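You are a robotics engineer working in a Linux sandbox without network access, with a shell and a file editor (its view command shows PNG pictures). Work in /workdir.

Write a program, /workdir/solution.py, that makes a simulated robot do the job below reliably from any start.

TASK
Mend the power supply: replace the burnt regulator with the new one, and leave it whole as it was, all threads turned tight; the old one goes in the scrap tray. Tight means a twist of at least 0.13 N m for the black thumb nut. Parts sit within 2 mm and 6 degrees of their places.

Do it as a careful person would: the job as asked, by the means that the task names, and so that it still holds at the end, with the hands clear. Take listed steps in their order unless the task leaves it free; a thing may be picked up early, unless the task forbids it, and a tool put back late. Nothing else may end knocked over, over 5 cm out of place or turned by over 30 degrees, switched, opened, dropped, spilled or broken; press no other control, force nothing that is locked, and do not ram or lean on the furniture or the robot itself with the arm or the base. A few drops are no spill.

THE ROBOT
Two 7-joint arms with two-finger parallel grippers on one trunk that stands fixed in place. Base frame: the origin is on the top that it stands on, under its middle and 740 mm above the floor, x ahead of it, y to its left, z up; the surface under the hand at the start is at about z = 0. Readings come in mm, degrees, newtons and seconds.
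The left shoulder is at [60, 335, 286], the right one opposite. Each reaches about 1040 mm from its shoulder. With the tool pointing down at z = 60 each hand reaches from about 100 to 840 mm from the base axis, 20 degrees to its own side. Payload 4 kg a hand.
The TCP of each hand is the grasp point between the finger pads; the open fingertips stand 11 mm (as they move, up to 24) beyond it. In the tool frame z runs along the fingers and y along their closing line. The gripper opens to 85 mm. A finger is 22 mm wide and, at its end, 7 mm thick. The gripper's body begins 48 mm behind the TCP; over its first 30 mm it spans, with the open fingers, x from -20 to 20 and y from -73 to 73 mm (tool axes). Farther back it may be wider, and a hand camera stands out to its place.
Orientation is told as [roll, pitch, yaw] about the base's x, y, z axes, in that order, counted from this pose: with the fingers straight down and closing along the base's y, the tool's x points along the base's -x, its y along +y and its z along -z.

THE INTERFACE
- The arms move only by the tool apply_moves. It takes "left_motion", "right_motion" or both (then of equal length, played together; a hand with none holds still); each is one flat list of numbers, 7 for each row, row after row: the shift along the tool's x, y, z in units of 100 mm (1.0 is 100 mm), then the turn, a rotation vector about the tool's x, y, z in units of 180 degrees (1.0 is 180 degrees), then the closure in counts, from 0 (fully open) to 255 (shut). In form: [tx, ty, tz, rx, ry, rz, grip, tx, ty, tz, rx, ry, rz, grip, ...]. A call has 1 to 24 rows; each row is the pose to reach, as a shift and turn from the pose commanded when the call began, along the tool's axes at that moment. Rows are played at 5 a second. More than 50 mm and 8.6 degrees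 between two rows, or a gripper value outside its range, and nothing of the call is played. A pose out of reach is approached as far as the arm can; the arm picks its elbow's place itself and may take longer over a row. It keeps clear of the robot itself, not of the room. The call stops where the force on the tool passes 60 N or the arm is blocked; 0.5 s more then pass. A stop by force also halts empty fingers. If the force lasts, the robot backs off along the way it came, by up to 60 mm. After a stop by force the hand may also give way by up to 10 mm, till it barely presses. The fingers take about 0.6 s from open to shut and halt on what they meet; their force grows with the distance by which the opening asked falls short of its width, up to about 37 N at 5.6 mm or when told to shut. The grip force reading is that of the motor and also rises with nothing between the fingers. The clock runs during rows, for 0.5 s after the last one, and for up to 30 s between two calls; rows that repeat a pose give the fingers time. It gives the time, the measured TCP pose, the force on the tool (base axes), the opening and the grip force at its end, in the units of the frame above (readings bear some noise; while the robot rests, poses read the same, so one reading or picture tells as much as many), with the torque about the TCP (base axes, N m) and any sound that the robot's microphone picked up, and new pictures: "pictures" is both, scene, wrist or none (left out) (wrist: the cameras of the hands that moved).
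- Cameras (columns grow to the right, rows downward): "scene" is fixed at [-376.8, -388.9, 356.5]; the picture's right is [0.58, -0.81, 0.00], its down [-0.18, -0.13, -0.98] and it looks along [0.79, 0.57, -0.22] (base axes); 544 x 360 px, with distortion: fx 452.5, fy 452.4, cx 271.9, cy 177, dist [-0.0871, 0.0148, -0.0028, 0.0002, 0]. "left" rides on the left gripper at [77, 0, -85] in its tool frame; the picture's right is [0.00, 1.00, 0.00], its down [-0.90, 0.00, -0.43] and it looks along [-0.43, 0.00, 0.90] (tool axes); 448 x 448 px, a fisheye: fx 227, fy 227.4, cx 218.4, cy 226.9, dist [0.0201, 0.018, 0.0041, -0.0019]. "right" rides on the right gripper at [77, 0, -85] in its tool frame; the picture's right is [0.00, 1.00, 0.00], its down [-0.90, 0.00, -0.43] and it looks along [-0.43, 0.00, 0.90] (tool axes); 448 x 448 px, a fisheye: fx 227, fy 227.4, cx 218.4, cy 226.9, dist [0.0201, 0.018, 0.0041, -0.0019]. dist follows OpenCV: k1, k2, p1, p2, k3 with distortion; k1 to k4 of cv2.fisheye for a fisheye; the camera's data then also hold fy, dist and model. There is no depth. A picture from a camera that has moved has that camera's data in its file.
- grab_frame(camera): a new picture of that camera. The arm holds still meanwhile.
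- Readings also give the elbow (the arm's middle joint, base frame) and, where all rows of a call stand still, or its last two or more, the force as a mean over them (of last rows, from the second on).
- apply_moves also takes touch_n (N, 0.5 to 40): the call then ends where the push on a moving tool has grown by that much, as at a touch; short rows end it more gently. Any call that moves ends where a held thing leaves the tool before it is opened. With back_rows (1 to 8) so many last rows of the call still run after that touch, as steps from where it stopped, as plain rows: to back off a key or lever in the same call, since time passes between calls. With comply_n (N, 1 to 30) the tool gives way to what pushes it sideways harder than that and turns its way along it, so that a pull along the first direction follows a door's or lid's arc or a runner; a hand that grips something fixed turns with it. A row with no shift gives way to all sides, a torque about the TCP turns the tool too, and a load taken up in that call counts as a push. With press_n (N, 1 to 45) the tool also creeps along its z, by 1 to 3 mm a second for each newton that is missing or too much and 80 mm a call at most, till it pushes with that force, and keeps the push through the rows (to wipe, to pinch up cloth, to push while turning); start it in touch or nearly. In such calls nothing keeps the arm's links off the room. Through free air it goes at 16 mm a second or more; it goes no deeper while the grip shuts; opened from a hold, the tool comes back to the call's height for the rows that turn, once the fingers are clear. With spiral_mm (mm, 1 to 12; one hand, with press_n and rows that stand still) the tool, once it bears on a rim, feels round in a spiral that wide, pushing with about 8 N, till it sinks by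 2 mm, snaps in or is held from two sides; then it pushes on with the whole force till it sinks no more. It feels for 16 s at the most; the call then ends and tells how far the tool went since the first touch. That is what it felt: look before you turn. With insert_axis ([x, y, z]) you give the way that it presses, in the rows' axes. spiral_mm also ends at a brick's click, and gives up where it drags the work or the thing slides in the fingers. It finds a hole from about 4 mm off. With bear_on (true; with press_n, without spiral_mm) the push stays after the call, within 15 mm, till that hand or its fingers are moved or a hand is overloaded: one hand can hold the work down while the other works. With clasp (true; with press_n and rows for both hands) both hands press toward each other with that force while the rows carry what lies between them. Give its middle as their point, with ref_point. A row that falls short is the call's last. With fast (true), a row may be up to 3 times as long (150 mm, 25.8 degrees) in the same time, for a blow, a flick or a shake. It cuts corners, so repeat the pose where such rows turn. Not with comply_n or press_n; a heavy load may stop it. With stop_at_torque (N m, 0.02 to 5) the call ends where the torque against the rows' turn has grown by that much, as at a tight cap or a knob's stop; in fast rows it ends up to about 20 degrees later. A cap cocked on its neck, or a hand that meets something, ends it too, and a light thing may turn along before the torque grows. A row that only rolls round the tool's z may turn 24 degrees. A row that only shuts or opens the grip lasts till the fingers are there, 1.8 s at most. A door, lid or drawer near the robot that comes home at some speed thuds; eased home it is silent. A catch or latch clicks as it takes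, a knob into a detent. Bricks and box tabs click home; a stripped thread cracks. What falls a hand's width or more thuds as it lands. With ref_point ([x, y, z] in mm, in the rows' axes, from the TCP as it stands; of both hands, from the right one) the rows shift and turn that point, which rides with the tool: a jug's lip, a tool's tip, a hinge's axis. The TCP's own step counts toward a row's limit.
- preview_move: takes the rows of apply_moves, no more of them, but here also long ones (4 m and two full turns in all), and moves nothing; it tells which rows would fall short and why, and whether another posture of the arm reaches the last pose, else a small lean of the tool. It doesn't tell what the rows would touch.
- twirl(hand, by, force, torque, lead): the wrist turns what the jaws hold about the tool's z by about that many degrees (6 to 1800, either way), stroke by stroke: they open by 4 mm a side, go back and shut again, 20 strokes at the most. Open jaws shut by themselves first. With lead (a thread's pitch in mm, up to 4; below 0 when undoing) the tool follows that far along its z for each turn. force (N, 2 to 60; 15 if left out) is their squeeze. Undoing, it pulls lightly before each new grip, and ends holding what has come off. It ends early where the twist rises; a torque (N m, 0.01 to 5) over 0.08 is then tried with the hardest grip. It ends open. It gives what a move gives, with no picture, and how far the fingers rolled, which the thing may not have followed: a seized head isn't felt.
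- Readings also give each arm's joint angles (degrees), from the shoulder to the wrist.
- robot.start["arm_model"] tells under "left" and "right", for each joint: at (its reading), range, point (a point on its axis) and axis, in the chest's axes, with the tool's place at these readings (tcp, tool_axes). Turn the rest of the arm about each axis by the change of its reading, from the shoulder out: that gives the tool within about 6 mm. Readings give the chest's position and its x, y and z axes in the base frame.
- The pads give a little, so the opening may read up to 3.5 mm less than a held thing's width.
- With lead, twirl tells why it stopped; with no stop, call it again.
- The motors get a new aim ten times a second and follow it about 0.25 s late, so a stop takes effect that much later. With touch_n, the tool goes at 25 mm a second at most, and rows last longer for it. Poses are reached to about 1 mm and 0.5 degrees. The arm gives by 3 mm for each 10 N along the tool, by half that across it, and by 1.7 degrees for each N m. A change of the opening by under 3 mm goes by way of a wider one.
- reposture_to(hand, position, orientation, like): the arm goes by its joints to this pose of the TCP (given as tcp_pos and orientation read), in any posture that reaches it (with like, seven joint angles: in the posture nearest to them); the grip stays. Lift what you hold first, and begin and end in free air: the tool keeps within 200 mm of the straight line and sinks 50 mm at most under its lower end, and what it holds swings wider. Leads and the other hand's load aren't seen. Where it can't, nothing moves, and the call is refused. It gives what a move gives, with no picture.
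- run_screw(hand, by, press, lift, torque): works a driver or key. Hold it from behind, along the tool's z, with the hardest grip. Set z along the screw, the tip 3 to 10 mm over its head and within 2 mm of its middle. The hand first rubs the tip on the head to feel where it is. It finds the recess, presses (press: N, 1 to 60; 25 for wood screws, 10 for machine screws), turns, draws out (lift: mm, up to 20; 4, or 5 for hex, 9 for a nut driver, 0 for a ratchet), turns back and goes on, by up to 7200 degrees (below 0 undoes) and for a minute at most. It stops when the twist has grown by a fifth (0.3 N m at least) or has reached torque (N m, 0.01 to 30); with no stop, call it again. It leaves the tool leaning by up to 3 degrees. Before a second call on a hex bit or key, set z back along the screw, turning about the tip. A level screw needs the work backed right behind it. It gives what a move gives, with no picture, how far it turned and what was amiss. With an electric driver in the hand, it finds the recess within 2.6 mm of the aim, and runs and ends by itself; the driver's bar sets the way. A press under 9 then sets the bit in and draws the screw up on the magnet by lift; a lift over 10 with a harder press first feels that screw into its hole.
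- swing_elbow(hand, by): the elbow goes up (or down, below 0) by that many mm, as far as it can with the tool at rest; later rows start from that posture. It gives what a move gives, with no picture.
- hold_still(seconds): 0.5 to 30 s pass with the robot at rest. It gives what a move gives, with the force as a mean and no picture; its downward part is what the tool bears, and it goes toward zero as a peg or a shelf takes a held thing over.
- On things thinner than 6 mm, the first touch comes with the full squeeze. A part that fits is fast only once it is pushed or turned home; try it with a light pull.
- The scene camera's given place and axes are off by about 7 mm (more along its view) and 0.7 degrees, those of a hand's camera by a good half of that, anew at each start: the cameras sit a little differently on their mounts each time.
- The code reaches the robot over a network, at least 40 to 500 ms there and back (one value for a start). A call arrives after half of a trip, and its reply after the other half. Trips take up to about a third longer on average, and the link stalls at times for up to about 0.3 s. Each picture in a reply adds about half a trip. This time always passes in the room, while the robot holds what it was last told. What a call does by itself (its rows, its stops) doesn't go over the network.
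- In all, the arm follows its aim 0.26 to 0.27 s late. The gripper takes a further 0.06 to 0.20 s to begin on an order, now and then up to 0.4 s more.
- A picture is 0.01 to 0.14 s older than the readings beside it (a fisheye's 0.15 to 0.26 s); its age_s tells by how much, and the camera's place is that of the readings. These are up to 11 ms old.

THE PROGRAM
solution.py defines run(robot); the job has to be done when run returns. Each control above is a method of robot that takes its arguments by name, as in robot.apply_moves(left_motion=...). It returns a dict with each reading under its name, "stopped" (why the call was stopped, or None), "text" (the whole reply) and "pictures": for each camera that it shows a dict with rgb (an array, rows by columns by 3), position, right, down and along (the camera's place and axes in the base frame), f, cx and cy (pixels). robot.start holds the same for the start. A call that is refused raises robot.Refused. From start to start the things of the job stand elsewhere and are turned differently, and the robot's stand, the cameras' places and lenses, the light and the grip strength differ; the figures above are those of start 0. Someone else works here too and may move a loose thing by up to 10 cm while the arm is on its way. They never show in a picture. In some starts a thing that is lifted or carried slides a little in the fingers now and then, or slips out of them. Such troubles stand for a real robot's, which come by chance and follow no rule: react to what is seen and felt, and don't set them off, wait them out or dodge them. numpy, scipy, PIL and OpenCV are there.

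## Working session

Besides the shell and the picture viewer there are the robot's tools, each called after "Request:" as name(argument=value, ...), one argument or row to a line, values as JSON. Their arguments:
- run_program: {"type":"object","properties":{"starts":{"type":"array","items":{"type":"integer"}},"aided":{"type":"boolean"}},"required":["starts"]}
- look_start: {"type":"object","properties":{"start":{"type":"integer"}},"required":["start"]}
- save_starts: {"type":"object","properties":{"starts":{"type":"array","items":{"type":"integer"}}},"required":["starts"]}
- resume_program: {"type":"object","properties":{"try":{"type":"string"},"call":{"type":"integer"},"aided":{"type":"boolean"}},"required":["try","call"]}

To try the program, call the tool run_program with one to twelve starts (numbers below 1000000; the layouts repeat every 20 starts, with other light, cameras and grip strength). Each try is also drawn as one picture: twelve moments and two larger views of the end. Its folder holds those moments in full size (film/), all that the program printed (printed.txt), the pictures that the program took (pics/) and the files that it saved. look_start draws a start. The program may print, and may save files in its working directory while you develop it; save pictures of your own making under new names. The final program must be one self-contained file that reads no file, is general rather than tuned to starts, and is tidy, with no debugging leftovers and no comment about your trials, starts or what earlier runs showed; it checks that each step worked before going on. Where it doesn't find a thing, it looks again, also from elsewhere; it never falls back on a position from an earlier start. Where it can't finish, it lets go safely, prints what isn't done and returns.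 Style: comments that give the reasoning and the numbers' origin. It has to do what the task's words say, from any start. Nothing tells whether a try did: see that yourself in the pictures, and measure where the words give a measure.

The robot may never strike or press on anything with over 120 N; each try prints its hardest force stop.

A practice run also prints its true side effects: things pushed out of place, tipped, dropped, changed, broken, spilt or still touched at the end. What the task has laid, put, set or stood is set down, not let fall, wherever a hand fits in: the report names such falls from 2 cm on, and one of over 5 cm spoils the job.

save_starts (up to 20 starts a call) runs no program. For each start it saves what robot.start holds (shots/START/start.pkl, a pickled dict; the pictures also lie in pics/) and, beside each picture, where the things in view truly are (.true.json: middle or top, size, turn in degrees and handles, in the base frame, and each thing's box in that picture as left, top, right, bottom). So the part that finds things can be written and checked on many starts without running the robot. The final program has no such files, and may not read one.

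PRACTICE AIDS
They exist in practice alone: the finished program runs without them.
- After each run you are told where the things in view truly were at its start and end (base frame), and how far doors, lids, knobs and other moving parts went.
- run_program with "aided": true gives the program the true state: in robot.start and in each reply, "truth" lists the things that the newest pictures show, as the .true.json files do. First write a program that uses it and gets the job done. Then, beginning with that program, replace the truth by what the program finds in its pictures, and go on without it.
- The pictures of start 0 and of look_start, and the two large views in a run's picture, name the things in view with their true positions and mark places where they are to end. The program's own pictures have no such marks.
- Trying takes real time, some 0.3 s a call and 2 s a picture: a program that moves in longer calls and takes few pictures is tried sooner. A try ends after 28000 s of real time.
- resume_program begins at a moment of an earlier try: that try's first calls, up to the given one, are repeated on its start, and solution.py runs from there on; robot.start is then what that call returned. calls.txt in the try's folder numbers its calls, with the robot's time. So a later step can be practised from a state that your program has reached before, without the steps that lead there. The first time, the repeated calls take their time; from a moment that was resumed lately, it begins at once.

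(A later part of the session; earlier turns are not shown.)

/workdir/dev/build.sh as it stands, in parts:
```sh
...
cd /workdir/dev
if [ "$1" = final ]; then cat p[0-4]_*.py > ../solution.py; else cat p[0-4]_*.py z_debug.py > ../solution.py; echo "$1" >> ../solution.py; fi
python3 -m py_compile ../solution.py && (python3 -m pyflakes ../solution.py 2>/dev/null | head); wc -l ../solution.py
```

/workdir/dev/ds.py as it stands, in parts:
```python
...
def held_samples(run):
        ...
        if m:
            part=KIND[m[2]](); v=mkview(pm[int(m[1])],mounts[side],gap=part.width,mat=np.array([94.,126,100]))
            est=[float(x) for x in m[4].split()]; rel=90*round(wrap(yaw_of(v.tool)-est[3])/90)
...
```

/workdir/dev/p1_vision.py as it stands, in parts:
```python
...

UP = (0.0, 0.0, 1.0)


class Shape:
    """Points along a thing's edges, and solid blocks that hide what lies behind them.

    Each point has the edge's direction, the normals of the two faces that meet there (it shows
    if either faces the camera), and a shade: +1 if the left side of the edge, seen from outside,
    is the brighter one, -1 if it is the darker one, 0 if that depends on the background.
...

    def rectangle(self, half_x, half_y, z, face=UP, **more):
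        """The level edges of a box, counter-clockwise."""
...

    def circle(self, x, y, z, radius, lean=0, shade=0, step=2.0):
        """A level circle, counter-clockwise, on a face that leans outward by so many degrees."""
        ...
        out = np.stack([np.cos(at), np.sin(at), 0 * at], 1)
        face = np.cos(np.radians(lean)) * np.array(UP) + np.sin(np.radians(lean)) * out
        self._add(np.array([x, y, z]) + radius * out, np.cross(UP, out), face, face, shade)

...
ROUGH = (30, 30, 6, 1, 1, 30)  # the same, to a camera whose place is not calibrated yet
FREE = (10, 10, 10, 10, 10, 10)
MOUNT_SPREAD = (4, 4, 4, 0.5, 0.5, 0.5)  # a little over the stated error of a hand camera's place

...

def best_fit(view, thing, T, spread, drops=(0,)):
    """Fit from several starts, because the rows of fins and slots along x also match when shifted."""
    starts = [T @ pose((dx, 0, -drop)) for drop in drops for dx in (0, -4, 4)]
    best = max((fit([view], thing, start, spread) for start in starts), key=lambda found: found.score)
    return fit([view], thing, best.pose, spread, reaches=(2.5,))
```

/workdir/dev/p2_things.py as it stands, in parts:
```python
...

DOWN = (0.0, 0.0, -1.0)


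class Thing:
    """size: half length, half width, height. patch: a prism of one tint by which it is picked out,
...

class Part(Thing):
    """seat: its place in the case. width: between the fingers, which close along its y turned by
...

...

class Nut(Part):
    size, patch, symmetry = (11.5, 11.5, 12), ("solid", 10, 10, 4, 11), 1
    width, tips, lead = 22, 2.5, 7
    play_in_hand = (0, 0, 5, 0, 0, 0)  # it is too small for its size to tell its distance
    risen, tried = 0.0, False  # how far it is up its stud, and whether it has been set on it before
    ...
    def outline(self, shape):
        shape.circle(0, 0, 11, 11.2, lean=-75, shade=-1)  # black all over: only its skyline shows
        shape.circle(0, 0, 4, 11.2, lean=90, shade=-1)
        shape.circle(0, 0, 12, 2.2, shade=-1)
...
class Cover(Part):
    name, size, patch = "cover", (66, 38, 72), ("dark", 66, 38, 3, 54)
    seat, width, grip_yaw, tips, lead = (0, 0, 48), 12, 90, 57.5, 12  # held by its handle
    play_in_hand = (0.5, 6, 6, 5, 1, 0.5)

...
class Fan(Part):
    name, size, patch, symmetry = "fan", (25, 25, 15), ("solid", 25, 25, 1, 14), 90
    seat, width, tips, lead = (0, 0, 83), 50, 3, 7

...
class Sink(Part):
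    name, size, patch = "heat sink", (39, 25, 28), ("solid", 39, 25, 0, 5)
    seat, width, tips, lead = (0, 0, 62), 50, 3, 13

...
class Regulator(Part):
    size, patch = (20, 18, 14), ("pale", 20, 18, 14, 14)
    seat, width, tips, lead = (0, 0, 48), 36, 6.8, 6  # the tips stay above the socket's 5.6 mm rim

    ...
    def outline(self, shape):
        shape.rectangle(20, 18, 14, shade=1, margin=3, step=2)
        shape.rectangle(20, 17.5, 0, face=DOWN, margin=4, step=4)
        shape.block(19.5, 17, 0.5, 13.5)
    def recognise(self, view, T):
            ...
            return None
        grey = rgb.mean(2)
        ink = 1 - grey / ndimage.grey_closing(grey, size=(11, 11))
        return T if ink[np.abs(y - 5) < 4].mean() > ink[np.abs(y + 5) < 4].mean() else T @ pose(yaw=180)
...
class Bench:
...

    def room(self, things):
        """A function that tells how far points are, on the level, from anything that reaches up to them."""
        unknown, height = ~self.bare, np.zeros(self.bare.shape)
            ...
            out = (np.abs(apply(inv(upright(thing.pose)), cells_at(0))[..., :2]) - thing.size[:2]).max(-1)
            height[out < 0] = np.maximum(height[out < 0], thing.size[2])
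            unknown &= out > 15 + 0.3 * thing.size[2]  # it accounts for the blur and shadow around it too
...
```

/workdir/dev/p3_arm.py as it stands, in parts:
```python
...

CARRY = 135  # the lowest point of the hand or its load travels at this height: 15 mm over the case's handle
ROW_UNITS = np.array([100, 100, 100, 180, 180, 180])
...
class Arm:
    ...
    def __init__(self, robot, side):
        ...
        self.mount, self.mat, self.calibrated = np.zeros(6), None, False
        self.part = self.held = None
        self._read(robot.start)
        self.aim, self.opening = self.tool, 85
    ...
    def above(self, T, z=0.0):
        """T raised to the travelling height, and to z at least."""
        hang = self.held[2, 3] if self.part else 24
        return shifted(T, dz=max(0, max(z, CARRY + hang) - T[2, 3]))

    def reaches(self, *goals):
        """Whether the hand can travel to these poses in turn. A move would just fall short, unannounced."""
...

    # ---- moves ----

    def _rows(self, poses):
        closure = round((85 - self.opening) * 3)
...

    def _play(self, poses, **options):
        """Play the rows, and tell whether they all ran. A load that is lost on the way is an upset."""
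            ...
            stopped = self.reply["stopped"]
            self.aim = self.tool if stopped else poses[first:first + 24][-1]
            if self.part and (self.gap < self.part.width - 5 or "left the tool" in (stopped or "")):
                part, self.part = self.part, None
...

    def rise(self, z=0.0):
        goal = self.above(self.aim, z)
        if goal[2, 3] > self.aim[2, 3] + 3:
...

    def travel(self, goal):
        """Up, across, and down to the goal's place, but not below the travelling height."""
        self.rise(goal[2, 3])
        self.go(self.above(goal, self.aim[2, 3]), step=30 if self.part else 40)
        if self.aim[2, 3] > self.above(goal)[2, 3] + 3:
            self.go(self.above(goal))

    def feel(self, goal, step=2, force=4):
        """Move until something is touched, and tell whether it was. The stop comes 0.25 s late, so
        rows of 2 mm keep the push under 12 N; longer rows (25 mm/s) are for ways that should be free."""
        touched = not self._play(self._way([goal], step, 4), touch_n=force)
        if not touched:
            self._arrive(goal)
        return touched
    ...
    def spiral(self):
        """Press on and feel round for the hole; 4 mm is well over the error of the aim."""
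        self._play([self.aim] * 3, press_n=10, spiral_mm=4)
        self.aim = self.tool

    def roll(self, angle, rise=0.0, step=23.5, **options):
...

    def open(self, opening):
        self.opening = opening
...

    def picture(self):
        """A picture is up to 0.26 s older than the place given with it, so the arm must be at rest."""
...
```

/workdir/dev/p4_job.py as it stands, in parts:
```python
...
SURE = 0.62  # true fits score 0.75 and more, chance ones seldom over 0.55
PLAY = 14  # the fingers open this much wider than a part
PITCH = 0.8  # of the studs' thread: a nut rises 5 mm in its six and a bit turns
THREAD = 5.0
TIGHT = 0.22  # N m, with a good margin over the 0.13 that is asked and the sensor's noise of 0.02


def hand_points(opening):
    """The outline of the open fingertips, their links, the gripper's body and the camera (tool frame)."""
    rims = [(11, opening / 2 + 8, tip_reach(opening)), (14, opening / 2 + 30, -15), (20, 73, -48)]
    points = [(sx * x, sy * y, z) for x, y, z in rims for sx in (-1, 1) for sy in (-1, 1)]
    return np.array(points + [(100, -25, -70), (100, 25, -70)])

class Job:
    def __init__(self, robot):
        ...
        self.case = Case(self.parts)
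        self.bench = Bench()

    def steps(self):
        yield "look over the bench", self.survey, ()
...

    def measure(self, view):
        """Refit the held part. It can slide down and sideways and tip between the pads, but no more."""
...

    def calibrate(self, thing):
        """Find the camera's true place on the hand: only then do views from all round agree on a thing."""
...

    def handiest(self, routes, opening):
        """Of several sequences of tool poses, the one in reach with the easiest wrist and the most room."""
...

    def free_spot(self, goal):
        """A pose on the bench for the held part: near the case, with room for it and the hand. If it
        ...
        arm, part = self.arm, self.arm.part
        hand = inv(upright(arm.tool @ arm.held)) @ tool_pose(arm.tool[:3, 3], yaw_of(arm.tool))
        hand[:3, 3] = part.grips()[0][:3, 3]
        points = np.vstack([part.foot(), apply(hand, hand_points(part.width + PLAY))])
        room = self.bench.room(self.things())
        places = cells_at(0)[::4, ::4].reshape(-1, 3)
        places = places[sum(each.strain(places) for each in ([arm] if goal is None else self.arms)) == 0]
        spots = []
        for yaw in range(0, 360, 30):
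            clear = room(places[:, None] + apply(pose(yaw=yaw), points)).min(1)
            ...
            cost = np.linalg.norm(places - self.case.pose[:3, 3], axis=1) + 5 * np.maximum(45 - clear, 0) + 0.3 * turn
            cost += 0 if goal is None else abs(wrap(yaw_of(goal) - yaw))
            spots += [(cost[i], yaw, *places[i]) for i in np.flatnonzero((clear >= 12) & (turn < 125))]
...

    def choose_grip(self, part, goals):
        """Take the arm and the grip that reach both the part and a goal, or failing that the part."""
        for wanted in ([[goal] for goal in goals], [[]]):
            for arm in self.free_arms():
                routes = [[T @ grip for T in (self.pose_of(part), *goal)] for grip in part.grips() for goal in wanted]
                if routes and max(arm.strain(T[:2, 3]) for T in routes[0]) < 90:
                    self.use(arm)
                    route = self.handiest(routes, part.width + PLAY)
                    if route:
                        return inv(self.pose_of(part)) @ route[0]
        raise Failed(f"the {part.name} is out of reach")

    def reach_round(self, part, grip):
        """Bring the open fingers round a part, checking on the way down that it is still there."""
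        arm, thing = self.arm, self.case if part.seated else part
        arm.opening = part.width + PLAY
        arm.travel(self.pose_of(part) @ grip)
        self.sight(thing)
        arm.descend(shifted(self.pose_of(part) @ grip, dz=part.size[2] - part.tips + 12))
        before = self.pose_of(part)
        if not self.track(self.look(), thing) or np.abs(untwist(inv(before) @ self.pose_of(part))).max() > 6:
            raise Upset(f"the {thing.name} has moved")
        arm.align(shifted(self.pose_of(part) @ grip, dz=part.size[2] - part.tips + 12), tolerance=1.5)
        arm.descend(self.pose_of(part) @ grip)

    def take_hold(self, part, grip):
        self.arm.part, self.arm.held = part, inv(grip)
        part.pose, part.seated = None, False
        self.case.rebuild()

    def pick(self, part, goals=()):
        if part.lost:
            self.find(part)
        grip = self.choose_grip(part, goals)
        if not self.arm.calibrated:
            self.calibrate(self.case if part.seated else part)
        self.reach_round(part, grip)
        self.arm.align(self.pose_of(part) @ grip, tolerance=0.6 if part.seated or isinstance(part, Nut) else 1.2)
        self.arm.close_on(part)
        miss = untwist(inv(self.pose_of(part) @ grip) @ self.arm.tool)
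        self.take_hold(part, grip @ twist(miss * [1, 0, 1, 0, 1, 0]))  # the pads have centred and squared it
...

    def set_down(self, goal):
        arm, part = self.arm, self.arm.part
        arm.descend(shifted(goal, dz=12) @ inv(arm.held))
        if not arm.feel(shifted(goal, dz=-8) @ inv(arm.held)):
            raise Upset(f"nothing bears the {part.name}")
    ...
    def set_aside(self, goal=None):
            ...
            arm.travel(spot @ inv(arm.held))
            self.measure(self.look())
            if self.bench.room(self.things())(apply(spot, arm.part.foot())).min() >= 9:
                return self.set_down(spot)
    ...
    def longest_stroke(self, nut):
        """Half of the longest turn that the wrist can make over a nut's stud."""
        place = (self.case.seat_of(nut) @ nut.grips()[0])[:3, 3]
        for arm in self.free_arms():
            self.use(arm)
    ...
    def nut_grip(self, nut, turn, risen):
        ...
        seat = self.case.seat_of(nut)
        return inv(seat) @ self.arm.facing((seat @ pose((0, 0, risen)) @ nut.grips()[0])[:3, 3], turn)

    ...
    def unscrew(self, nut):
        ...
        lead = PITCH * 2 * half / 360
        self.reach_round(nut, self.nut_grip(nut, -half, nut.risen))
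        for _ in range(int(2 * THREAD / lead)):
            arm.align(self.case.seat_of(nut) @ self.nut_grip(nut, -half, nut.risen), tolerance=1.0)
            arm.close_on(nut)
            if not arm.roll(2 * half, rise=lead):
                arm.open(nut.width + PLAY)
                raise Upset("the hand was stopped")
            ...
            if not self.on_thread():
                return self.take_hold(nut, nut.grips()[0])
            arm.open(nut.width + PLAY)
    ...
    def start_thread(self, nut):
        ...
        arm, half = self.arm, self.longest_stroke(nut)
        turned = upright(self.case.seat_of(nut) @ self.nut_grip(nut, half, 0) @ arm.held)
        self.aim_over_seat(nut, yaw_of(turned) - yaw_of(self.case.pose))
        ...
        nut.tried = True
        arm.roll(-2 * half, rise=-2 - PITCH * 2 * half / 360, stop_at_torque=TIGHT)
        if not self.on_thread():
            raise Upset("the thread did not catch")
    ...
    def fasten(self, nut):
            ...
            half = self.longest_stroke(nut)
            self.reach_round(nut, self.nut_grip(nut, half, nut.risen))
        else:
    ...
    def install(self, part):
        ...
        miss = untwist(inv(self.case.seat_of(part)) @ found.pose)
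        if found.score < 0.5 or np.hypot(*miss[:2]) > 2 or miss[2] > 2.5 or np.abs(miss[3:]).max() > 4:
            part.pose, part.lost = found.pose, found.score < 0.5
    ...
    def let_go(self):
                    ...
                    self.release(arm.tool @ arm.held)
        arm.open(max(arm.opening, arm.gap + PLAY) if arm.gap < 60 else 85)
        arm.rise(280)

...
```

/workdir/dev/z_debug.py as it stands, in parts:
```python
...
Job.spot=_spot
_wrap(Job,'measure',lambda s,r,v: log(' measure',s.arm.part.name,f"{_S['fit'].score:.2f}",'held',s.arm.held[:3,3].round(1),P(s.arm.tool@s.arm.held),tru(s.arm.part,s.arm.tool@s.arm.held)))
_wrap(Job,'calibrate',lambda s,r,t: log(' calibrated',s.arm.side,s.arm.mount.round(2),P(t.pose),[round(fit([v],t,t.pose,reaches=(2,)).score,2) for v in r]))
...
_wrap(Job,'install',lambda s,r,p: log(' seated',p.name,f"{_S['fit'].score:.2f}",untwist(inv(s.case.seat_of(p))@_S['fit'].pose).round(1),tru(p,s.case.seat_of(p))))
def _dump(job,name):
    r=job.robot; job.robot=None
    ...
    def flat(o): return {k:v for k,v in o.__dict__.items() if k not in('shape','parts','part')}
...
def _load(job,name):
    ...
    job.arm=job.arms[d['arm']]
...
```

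View /workdir/pics/a.png

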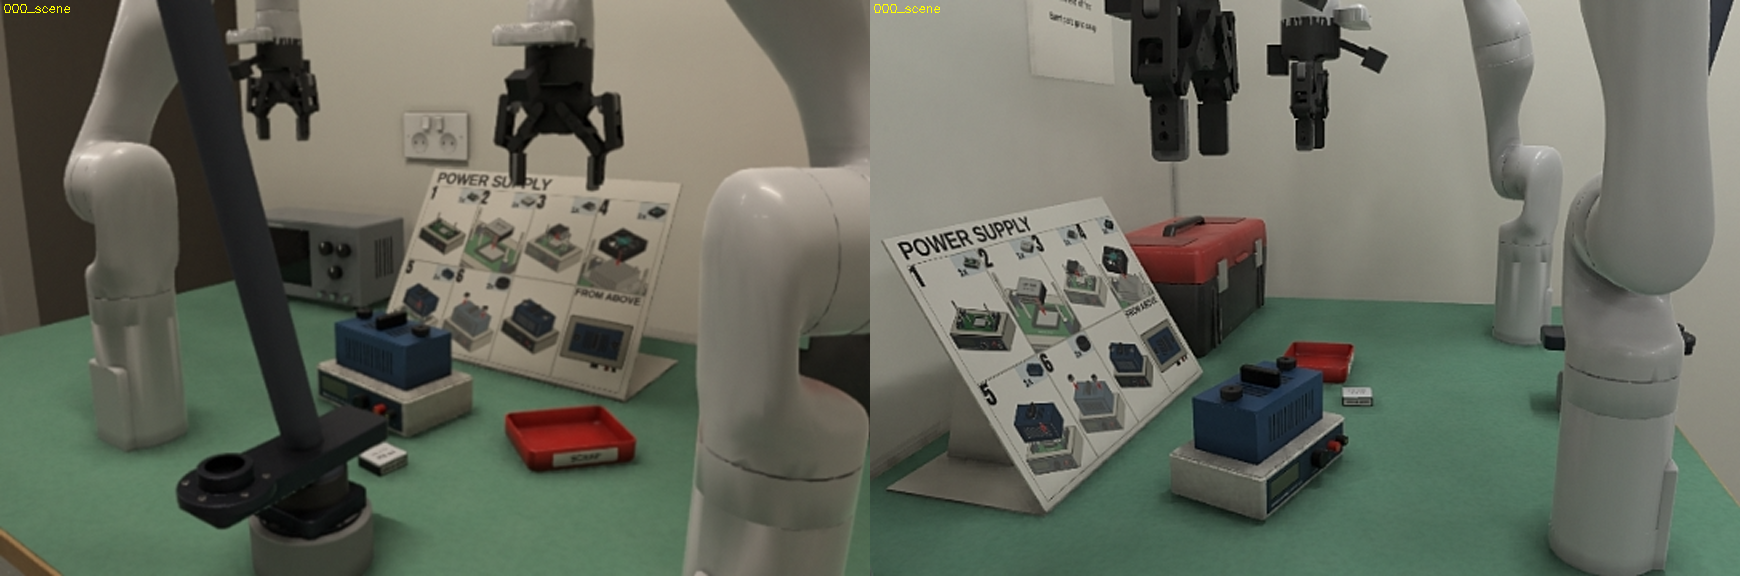

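```bash
cd /workdir/dev; cp -r /workdir/dev /workdir/dev_015; python3 - <<'E'
def edit(name,pairs):
    p=open(name).read()
    for a,b in pairs:
        if isinstance(a,tuple):
            i=p.index(a[0]); j=p.index(a[1],i); p=p[:i]+b+p[j:]
        else:
            assert p.count(a)>=1,a; p=p.replace(a,b)
    open(name,'w').write(p)
import inspect
open('ed.py','w').write('''def edit(name,pairs):
    p=open(name).read()
    for a,b in pairs:
        if isinstance(a,tuple):
            i=p.index(a[0]); j=p.index(a[1],i+1) if a[1] else len(p); p=p[:i]+b+p[j:]
        else:
            assert p.count(a)>=1,a; p=p.replace(a,b)
    open(name,'w').write(p)
''')
from ed import edit
edit('p1_vision.py',[
("FREE = (10, 10, 10, 10, 10, 10)\n","SLID = (0, 0, 6, 0, 0, 0)\nFREE = (10, 10, 10, 10, 10, 10)\n"),
(("def best_fit(",None),'''def best_fit(view, thing, T, spread, drops=(0,)):
    """Fit from several starts, because the rows of fins and slots along x also match when shifted.
    Of fits that are about as good, the one nearest to T wins."""
    starts = [T @ pose((dx, 0, -drop)) for drop in drops for dx in ((0, -4, 4) if spread[0] > 1 else (0,))]
    best = max((fit([view], thing, start, spread) for start in starts),
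               key=lambda found: found.score - 0.01 * np.linalg.norm(untwist(inv(T) @ found.pose)))
    return fit([view], thing, best.pose, spread, reaches=(2.5,))
''')])
edit('p2_things.py',[
(("class Part(Thing):","class Nut(Part):"),'''# The tool's pose in a part's frame, the width between the fingers, and whether it suits the case.
Grip = namedtuple("Grip", "pose width plain")


class Part(Thing):
    """seat: its place in the case. lead: how far above the seat it meets its guides. holds: where
    the fingers can close on it, as (turn of their line from its y, width, height of their tips)."""

    play_in_hand = (6, 0.5, 6, 0, 0, 0.3)  # the pads hold its y, and one picture tells a small tilt poorly
    seated = False

    def foot(self):
        x, y = np.meshgrid(np.linspace(-1, 1, 9), np.linspace(-1, 1, 5))
        return np.dstack([x * self.size[0], y * self.size[1], 0 * x]).reshape(-1, 3)

    def grips(self):
        """Only the first hold, from straight above, leaves the hand room in the case. The other
        grips get a part away from a neighbour on the bench."""
        grips = []
        for lean in (0, -25, 25):
            for hold in self.holds:
                yaw, width, tips = hold
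                for turn in range(0, 360, 180 if self.symmetry >= 90 else 45):
                    corner = 11 * abs(np.sin(np.radians(lean)))  # half a finger's width, dipping
                    at_tips = pose((0, 0, tips + corner), yaw + turn) @ twist((0, 0, 0, 0, lean, 0))
                    tool = at_tips @ tool_pose((0, 0, tip_reach(width)), 0)
                    grips.append(Grip(tool, width, lean == 0 and hold is self.holds[0]))
        return grips


'''),
('''    width, tips, lead = 22, 2.5, 7
    play_in_hand = (0, 0, 5, 0, 0, 0)  # it''','''    holds, lead = [(0, 22, 2.5)], 7
    play_in_hand = SLID  # it'''),
('''        shape.circle(0, 0, 11, 11.2, lean=-75, shade=-1)  # black all over: only its skyline shows
        shape.circle(0, 0, 4, 11.2, lean=90, shade=-1)''','''        shape.circle(0, 0, 11.3, 11, lean=-75, shade=-1)  # black all over: only its skyline shows
        shape.circle(0, 0, 5.2, 11, lean=90, shade=-1)'''),
('''    seat, width, grip_yaw, tips, lead = (0, 0, 48), 12, 90, 57.5, 12  # held by its handle
    play_in_hand = (0.5, 6, 6, 5, 1, 0.5)''','''    seat, holds, lead = (0, 0, 48), [(90, 12, 57.5)], 12  # held by its handle
    play_in_hand = (0.5, 6, 6, 5, 0, 0.3)  # it can swing, which moves its foot far'''),
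("    seat, width, tips, lead = (0, 0, 83), 50, 3, 7","    seat, holds, lead = (0, 0, 83), [(0, 50, 3), (90, 50, 3)], 7"),
("    seat, width, tips, lead = (0, 0, 62), 50, 3, 13","    seat, holds, lead = (0, 0, 62), [(0, 50, 3), (90, 50, 8)], 13"),
("    seat, width, tips, lead = (0, 0, 48), 36, 6.8, 6  # the tips stay above the socket's 5.6 mm rim","    seat, holds, lead = (0, 0, 48), [(0, 36, 6.8), (90, 40, 3)], 6  # 6.8 is clear of the socket's 5.6 mm rim"),
('''        shape.rectangle(20, 18, 14, shade=1, margin=3, step=2)
''','''        shape.rectangle(19.9, 17.9, 13.7, lean=-80, margin=3, step=2)  # the lid's skyline
        shape.rectangle(19.9, 17.9, 12, lean=80, shade=1, margin=3, step=2)  # where it meets the black body
'''),
('''        grey = rgb.mean(2)
''','''        if self.burnt:
            return super().recognise(view, T)
        grey = rgb.mean(2)
'''),
('''    def room(self, things):
        """A function that tells how far points are, on the level, from anything that reaches up to them."""''','''    def room(self, things, but=None):
        """A function that tells how far points are, on the level, from anything that reaches up to them."""'''),
("            height[out < 0] = np.maximum(height[out < 0], thing.size[2])","            height = np.maximum(height, thing.size[2] * (out < 0) * (thing is not but))"),
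])
edit('p1_vision.py',[
(("    def rectangle(","    def circle("),'''    def rectangle(self, half_x, half_y, z, face=UP, lean=None, **more):
        """The level edges of a box, counter-clockwise, or lines on faces that lean outward."""
        corners = [(half_x, -half_y, z), (half_x, half_y, z), (-half_x, half_y, z), (-half_x, -half_y, z)]
        for i, out in enumerate([(1, 0, 0), (0, 1, 0), (-1, 0, 0), (0, -1, 0)]):
            faces = (face, out) if lean is None else [leaning(out, lean)] * 2
            self.line(corners[i], corners[(i + 1) % 4], *faces, **more)

'''),
("        face = np.cos(np.radians(lean)) * np.array(UP) + np.sin(np.radians(lean)) * out\n","        face = leaning(out, lean)\n"),
('''UP = (0.0, 0.0, 1.0)

''','''UP = (0.0, 0.0, 1.0)
DOWN = (0.0, 0.0, -1.0)


def leaning(out, angle):
    return np.cos(np.radians(angle)) * np.array(UP) + np.sin(np.radians(angle)) * np.array(out)

''')])
edit('p2_things.py',[("DOWN = (0.0, 0.0, -1.0)\n\n\n","\n")])
edit('p3_arm.py',[
("CARRY = 135 ","PLAY = 14  # the fingers open this much wider than a part\nCARRY = 135 "),
("        self.part = self.held = None\n","        self.part = self.held = self.grip = None\n"),
("        hang = self.held[2, 3] if self.part else 24\n","        hang = T[2, 3] - (T @ self.held)[2, 3] if self.part else 24\n"),
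(("    def reaches(","    # ---- moves"),'''    def _stops(self, goals, detour):
        """Up, across and down to each goal. A detour turns the wrist over the middle of the bench,
        where the camera swings clear of the robot's own columns."""
        stops = [self.aim]
        for goal in goals:
            start, end = self.above(stops[-1], goal[2, 3]), self.above(goal, stops[-1][2, 3])
            middle = [self.facing((280, 0, end[2, 3]), self.turn_at(T)) for T in (start, end)]
            stops += [start, *middle * detour, end, goal]
        return stops[1:]

    def _is_open(self, stops):
        try:
            reply = self.robot.preview_move(**self._rows(self._way(stops, 300, 120), unwind=True))
        except self.robot.Refused:  # too long a way to be previewed
            return False
        return "every row is in reach" in reply["text"]

    def reaches(self, *goals):
        """Whether the hand can travel to these poses in turn. A move would just fall short, unannounced."""
        return any(self._is_open(self._stops(goals, detour)) for detour in (False, True))

'''),
(("    def _rows(","    def _play("),'''    def _rows(self, poses, unwind=False):
        """A preview's long rows take their turns literally, so there they have to count on past 180 degrees."""
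        rows, last = [], np.zeros(3)
        for T in poses:
            move = untwist(inv(self.aim) @ T)
            if unwind and move[3:] @ last < 0 and np.linalg.norm(move[3:] - last) > 180:
                move[3:] *= 1 - 360 / np.linalg.norm(move[3:])
            last = move[3:]
            rows += [*map(float, move / ROW_UNITS), round((85 - self.opening) * 3)]
        return {f"{self.side}_motion": rows}

'''),
("self.aim = self.tool if stopped else poses","self.aim = self.tool if stopped or \"press_n\" in options else poses"),
("self.gap < self.part.width - 5","self.gap < self.grip.width - 5"),
(("    def travel(","    def feel("),'''    def travel(self, goal):
        """Go to the goal's place, but not below the travelling height."""
        self.rise()
        goal = self.above(goal)
        ways = [self._stops([goal], detour) for detour in (False, True)]
        stops = next(filter(self._is_open, ways), None)
        if stops is None:
            raise Upset("the hand's way is barred")
        if not self._play(self._way(stops, 30 if self.part else 40, 8) + [goal]):
            raise Upset("the hand was stopped")
        self._arrive(goal)

'''),
("        self._play([self.aim] * 3, press_n=10, spiral_mm=4)\n        self.aim = self.tool\n","        self._play([self.aim] * 3, press_n=10, spiral_mm=4)\n"),
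(("    def open(","    def picture("),'''    def open(self):
        self.opening = self.grip.width + PLAY
        self._play([self.aim])

    def close(self):
        self.opening = 0
        self._play([self.aim])
        if abs(self.gap - self.grip.width) > 3.5:  # the pads give by up to that much
            self.open()
            raise Upset("the fingers missed")

'''),
("    def rise(self, z=0.0):\n        goal = self.above(self.aim, z)","    def rise(self, z=0.0):\n        goal = self.above(self.aim, z)"),
])
edit('p4_job.py',[
("PLAY = 14  # the fingers open this much wider than a part\n",""),
('''    return np.array(points + [(100, -25, -70), (100, 25, -70)])''','''    return np.array(points + [(100, -25, -70), (100, 25, -70)])'''),
("def hand_points(opening):","def hand_points(grip):"),
('''    rims = [(11, opening / 2 + 8''','''    opening = grip.width + PLAY
    rims = [(11, opening / 2 + 8'''),
(("    def measure(","    def calibrate("),'''    def measure(self, view, spread=None):
        """Refit the held part, which may have slid in the fingers or been pushed up between them."""
        arm, part = self.arm, self.arm.part
        spread = spread or (part.play_in_hand if arm.grip.plain else SLID)
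        found = best_fit(view, part, arm.tool @ arm.held, spread, drops=(0, 4, -4))
        if found.score > 0.5:
            arm.held = inv(arm.tool) @ found.pose

'''),
(("    def handiest(","    def free_spot("),'''    def handiest(self, routes):
        """Of several (grip, tool poses in turn), the one in reach with the easiest wrist and the most room."""
        room = self.bench.room(self.things())

        def cost(route):
            grip, tools = route
            turns = np.abs([self.arm.turn_at(T) for T in tools])
            cramped = sum(np.maximum(15 - room(apply(T, hand_points(grip))), 0).sum() for T in tools)
            return (0.1 * turns + np.maximum(turns - 100, 0)).sum() + 3 * cramped + 180 - tilt_of(tools[0])

        return next((route for route in sorted(routes, key=cost)[:6] if self.arm.reaches(*route[1])), None)

'''),
('''        hand = inv(upright(arm.tool @ arm.held)) @ tool_pose(arm.tool[:3, 3], yaw_of(arm.tool))
        hand[:3, 3] = part.grips()[0][:3, 3]
        points = np.vstack([part.foot(), apply(hand, hand_points(part.width + PLAY))])
''','''        hand = inv(arm.held)
        points = np.vstack([part.foot(), apply(hand, hand_points(arm.grip))])
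'''),
('''        spots = []
        for yaw''','''        by_column = sum(np.maximum(200 - np.linalg.norm(places[:, :2] - xy, axis=1), 0) for xy in COLUMNS)
        spots = []
        for yaw'''),
("cost += 0 if goal is None else abs(wrap(yaw_of(goal) - yaw))","cost += 2 * by_column + (0 if goal is None else abs(wrap(yaw_of(goal) - yaw)))"),
("THREAD = 5.0\n","THREAD = 5.0\nCOLUMNS = [(0, 0), (60, 335), (60, -335)]  # where the robot's mast and arms stand\n"),
(("    def choose_grip(","    def set_down("),'''    def choose_grip(self, part, goals):
        """Take the arm and the grip that reach both the part and a goal, or failing that the part.
        Grips that have met something, or would by the map, come last."""
        T = self.pose_of(part)
        room = self.bench.room(self.things(), but=self.case if part.seated else part)
        grips = [grip for grip in part.grips() if grip.plain or not part.seated]
        untried = [grip for grip in grips if all(np.abs(untwist(inv(T @ grip.pose) @ met)).max() > 8 for met in self.blocked)]
        roomy = [grip for grip in untried if room(apply(T @ grip.pose, hand_points(grip))).min() > 0]
        plain = [grip for grip in roomy if grip.plain]
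        for choice, ends in ((plain, [[goal] for goal in goals]), (plain, [[]]), (roomy, [[]]), (untried, [[]]), (grips, [[]])):
            routes = [(grip, [place @ grip.pose for place in (T, *end)]) for grip in choice for end in ends]
            for arm in self.free_arms():
                if routes and max(arm.strain(tool[:2, 3]) for tool in routes[0][1]) < 90:
                    self.use(arm)
                    route = self.handiest(routes)
                    if route:
                        return route[0]
        raise Failed(f"the {part.name} is out of reach")

    def reach_round(self, part, grip):
        """Bring the open fingers round a part, checking on the way down that it is still there."""
        arm, thing = self.arm, self.case if part.seated else part
        arm.grip, arm.opening = grip, grip.width + PLAY
        over = part.size[2] + 12 - apply(grip.pose, hand_points(grip))[:, 2].min()
        arm.travel(self.pose_of(part) @ grip.pose)
        self.sight(thing)
        self.blocked.append(self.pose_of(part) @ grip.pose)
        arm.descend(shifted(self.pose_of(part) @ grip.pose, dz=over))
        before = self.pose_of(part)
        if not self.track(self.look(), thing) or np.abs(untwist(inv(before) @ self.pose_of(part))).max() > 6:
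            raise Upset(f"the {thing.name} has moved")
        arm.align(shifted(self.pose_of(part) @ grip.pose, dz=over), tolerance=1.5)
        arm.descend(self.pose_of(part) @ grip.pose)
        self.blocked.pop()

    def take_hold(self, part, held):
        self.arm.part, self.arm.held = part, held
        part.pose, part.seated = None, False
        self.case.rebuild()

    def pick(self, part, goals=()):
        if part.lost:
            self.find(part)
        grip = self.choose_grip(part, goals)
        arm = self.arm
        if not arm.calibrated:
            self.calibrate(self.case if part.seated else part)
        self.reach_round(part, grip)
        arm.align(self.pose_of(part) @ grip.pose, tolerance=0.6 if part.seated or isinstance(part, Nut) else 1.2)
        arm.close()
        miss = untwist(inv(self.pose_of(part) @ grip.pose) @ arm.tool)
        self.take_hold(part, inv(grip.pose @ twist(miss * [1, 0, 1, 0, 1, 0])))  # the pads centre and square it

    def bring(self, part, goals):
        """Carry a part to above the handiest of its goal poses, and return that one. What one arm
        or one grip cannot do alone goes by way of a spot on the bench."""
        if self.arm.part is not part:
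            self.pick(part, goals)
        arm = self.arm
        arm.rise()
        route = arm.grip.plain and self.handiest([(arm.grip, [goal @ inv(arm.held)]) for goal in goals])
        if not route:
            self.set_aside(goals[0] if arm.grip.plain else None)
            raise Upset(f"the {part.name} needs another grip")
        arm.travel(route[1][0])
        return route[1][0] @ arm.held

    def release(self, T):
        """Let go of the held part, which stands at T, and draw the hand straight up."""
        arm = self.arm
        part, arm.part = arm.part, None
        part.pose = T
        arm.open()
        arm.rise()

'''),
("        self.bench = Bench()\n","        self.bench = Bench()\n        self.blocked = []  # tool poses that could not be reached for something in the way\n"),
("nut.grips()[0])[:3, 3]\n        for arm","nut.grips()[0].pose)[:3, 3]\n        for arm"),
("nut.grips()[0])[:3, 3], turn)","nut.grips()[0].pose)[:3, 3], turn)"),
("self.reach_round(nut, self.nut_grip(nut, -half, nut.risen))","self.reach_round(nut, Grip(self.nut_grip(nut, -half, nut.risen), 22, True))"),
("self.reach_round(nut, self.nut_grip(nut, half, nut.risen))","self.reach_round(nut, Grip(self.nut_grip(nut, half, nut.risen), 22, True))"),
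("arm.close_on(nut)","arm.close()"),
("arm.open(nut.width + PLAY)","arm.open()"),
("self.take_hold(nut, nut.grips()[0])","self.take_hold(nut, inv(nut.grips()[0].pose))"),
("self.nut_grip(nut, half, 0) @ arm.held)","self.nut_grip(nut, -half / 2, 0) @ arm.held)"),
('''        arm.roll(-2 * half, rise=-2 - PITCH * 2 * half / 360, stop_at_torque=TIGHT)
''','''        arm.roll(1.5 * half, press_n=5)  # backwards first: that squares the nut and finds the thread's start
        arm.roll(-2 * half, press_n=5, stop_at_torque=TIGHT)
'''),
("            self.measure(self.look())\n            if (arm.tool @ arm.held)[2, 3] < part.seat[2] + 2:","            self.measure(self.look(), SLID)\n            if (arm.tool @ arm.held)[2, 3] < part.seat[2] + 2.5:"),
("miss[2] > 2.5 or","miss[2] > 3 or"),
("        arm.open(max(arm.opening, arm.gap + PLAY) if arm.gap < 60 else 85)\n","        if arm.opening == 0:\n            arm.open()\n"),
])
edit('z_debug.py',[
("_wrap(Job,'measure',lambda s,r,v:","_wrap(Job,'measure',lambda s,r,v,*a:"),
("def _dump(",'''_lk=Job.look
def _look(s):
    v=_lk(s); a=s.arm
    with open('looks.pkl','ab') as f: pickle.dump(dict(n=_S['n'],side=a.side,tool=a.tool,gap=a.gap,mount=a.mount.copy(),mat=a.mat,part=a.part and a.part.name,held=a.held,calibrated=a.calibrated,
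        things={t.name:(t.pose,getattr(t,'seated',None),t.lost) for t in (s.case,s.tray,*s.parts)},truth=_S['truth']),f)
    return v
Job.look=_look
def _dump('''),
("    d=dict(n=_S['n'],arms=[flat(a) for a in job.arms]","    d=dict(n=_S['n'],arms=[{**flat(a),'grip':a.grip and tuple(a.grip)} for a in job.arms]"),
("a.__dict__.update(x); a.robot","a.__dict__.update(x); a.grip=a.grip and Grip(*a.grip); a.robot"),
])
E
sed -i 's/gap=part.width/gap=part.holds[0][1]/' ds.py; ./build.sh ""; python3 t3.py | cut -c5-190 | grep -E "regu| re |nu| n "
```

```text
1464 ../solution.py
start1 178 first nu z 137 true [ 0.4 -1.   0.6] t 0.0 1 | z-only 0.85 [-0.  -0.  -1.6] | free 0.85 [ 0.  -0.  -1.6  0.   0.  -0. ]
start1 275 second n z 136 true [ 0.2 -0.3  0.2] t 0.0 1 | z-only 0.91 [ 0.   0.  -0.1] | free 0.88 [ 0.  0. -0. -0. -0.  0.]
start1 510 first nu z 136 true [ 0.4 -0.3  1.1] t 1.0 0 | z-only 0.91 [ 0.   0.  -1.2] | free 0.91 [ 0.   0.  -1.2 -0.   0.  -0. ]
start1 514 first nu z 118 true [ 1.  -0.7  0.9] t 1.0 0 | z-only 0.91 [ 0.   0.  -1.3] | free 0.91 [ 0.   0.  -1.3 -0.  -0.  -0. ]
start1 579 second n z 137 true [-0.3 -0.4  2. ] t 4.0 0 | z-only 0.85 [ 0.   0.  -0.6] | free 0.85 [ 0.   0.  -0.6  0.   0.  -0. ]
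start1 582 second n z 120 true [-0.2 -0.6  2. ] t 4.0 0 | z-only 0.88 [ 0.   0.  -0.5] | free 0.91 [ 0.  -0.  -0.5  0.  -0.   0. ]
start2 186 first nu z 137 true [2.  0.7 0.7] t 0.0 0 | z-only 0.56 [-0.   0.  -2.5] | free 0.58 [ 0.   0.  -2.5  0.   0.   0. ]
start2 347 second n z 136 true [-0.1 -0.8  2.3] t 0.0 0 | z-only 0.74 [ 0.   0.  -1.8] | free 0.76 [ 0.   0.  -1.8  0.   0.  -0. ]
start2 600 first nu z 137 true [ 0.7 -0.8  1.9] t 6.0 1 | z-only 0.82 [-0.  0. -2.] | free 0.82 [ 0.  0. -2. -0.  0. -0.]
start2 604 first nu z 120 true [ 0.9 -1.5  2.1] t 6.0 1 | z-only 0.82 [-0.  0. -2.] | free 0.79 [ 0.  0. -2.  0.  0. -0.]
start2 674 second n z 137 true [ 0.5 -0.6  2.7] t 13.0 1 | z-only 0.73 [ 0.   0.  -0.2] | free 0.70 [ 0.  -0.  -0.2  0.  -0.  -0. ]
start2 677 second n z 120 true [ 0.6 -0.5  2.4] t 12.0 1 | z-only 0.55 [ 0.   0.  -0.5] | free 0.55 [ 0.   0.  -0.4 -0.  -0.  -0. ]
start2 691 second n z 136 true [-0.4 -0.6 -0.9] t 2.0 0 | z-only 0.71 [ 0.   0.  -0.8] | free 0.67 [-0.  -0.  -0.8 -0.   0.   0. ]
start2 694 second n z 120 true [ 0.4 -0.3 -0.8] t 2.0 0 | z-only 0.53 [ 0.   0.  -0.8] | free 0.52 [ 0.  -0.  -0.7 -0.  -0.  -0. ]
start3 80 first nu z 136 true [1.3 0.  2.3] t 1.0 0 | z-only 0.88 [-0.  -0.1 -4.9] | free 0.91 [ 0.  0. -5.  0. -0.  0.]
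start3 186 second n z 136 true [ 1.9 -0.   1.1] t 1.0 0 | z-only 0.88 [-0.  -0.1 -3.6] | free 0.91 [ 0.   0.  -3.7  0.  -0.  -0. ]
start1 359 burnt re z 133 true [ 0.2  0.2 -0.1] t 0.0 0 | z-only 0.96 [-0.  -0.   0.5] | free 0.96 [-0.1 -0.1  0.4  0.  -0.   0. ]
start1 380 new regu z 134 true [ 0.3  0.2 -0.5] t 0.0 0 | z-only 0.87 [ 0.   0.  -0.2] | free 0.96 [ 0.8 -0.1  1.1 -0.  -0.  -0.2]
start1 384 new regu z 67 true [ 0.8 -0.6  0.2] t 3.0 3 | z-only 0.98 [ 0.  -0.   0.2] | free 0.98 [ 0.2 -0.1  0.4  0.   0.  -0.2]
start1 388 new regu z 51 true [ 0.4 -0.   0.1] t 2.0 3 | z-only 0.87 [-0.  -0.   0.3] | free 0.87 [-0.1 -0.1  0.2 -0.  -0.  -0.1]
start1 391 new regu z 48 true [ 0.8  0.2 -0.4] t 0.0 0 | z-only 0.91 [ 0.  -0.   0.2] | free 0.96 [ 0.2 -0.1  0.4  0.  -0.  -0.2]
start2 438 burnt re z 136 true [-1.8  1.1  0.5] t 0.0 1 | z-only 0.60 [0.  0.  0.6] | free 0.76 [ 2.7 -0.1 -3.9 -0.   0.   0. ]
start2 459 new regu z 136 true [0.6 0.4 1.1] t 0.0 1 | z-only 0.87 [-0.  -0.  -0.6] | free 0.85 [-0.9 -0.1 -2.1 -0.  -0.   0. ]
start2 463 new regu z 69 true [-0.5  1.2  2.4] t 4.0 3 | z-only 0.96 [-0.1 -0.  -0.5] | free 0.98 [-0.7 -0.1 -1.4 -0.   0.   0. ]
start2 467 new regu z 50 true [0.1 0.9 2.2] t 3.0 2 | z-only 0.85 [-0.1 -0.  -0.4] | free 0.98 [-1.1 -0.1 -1.8 -0.  -0.   0. ]
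start3 272 burnt re z 136 true [0.4 1.6 1.6] t 0.0 1 | z-only 0.72 [-0.   0.  -1.2] | free 0.81 [ 0.1  0.1 -1.4  0.  -0.   0.1]
```

```bash
cd /workdir/dev; sed -i 's/shifted(goal, dz=-8) @ inv(arm.held)/shifted(goal, dz=-10) @ inv(arm.held)/' p4_job.py; ./build.sh ""
```

```text
1464 ../solution.py
```

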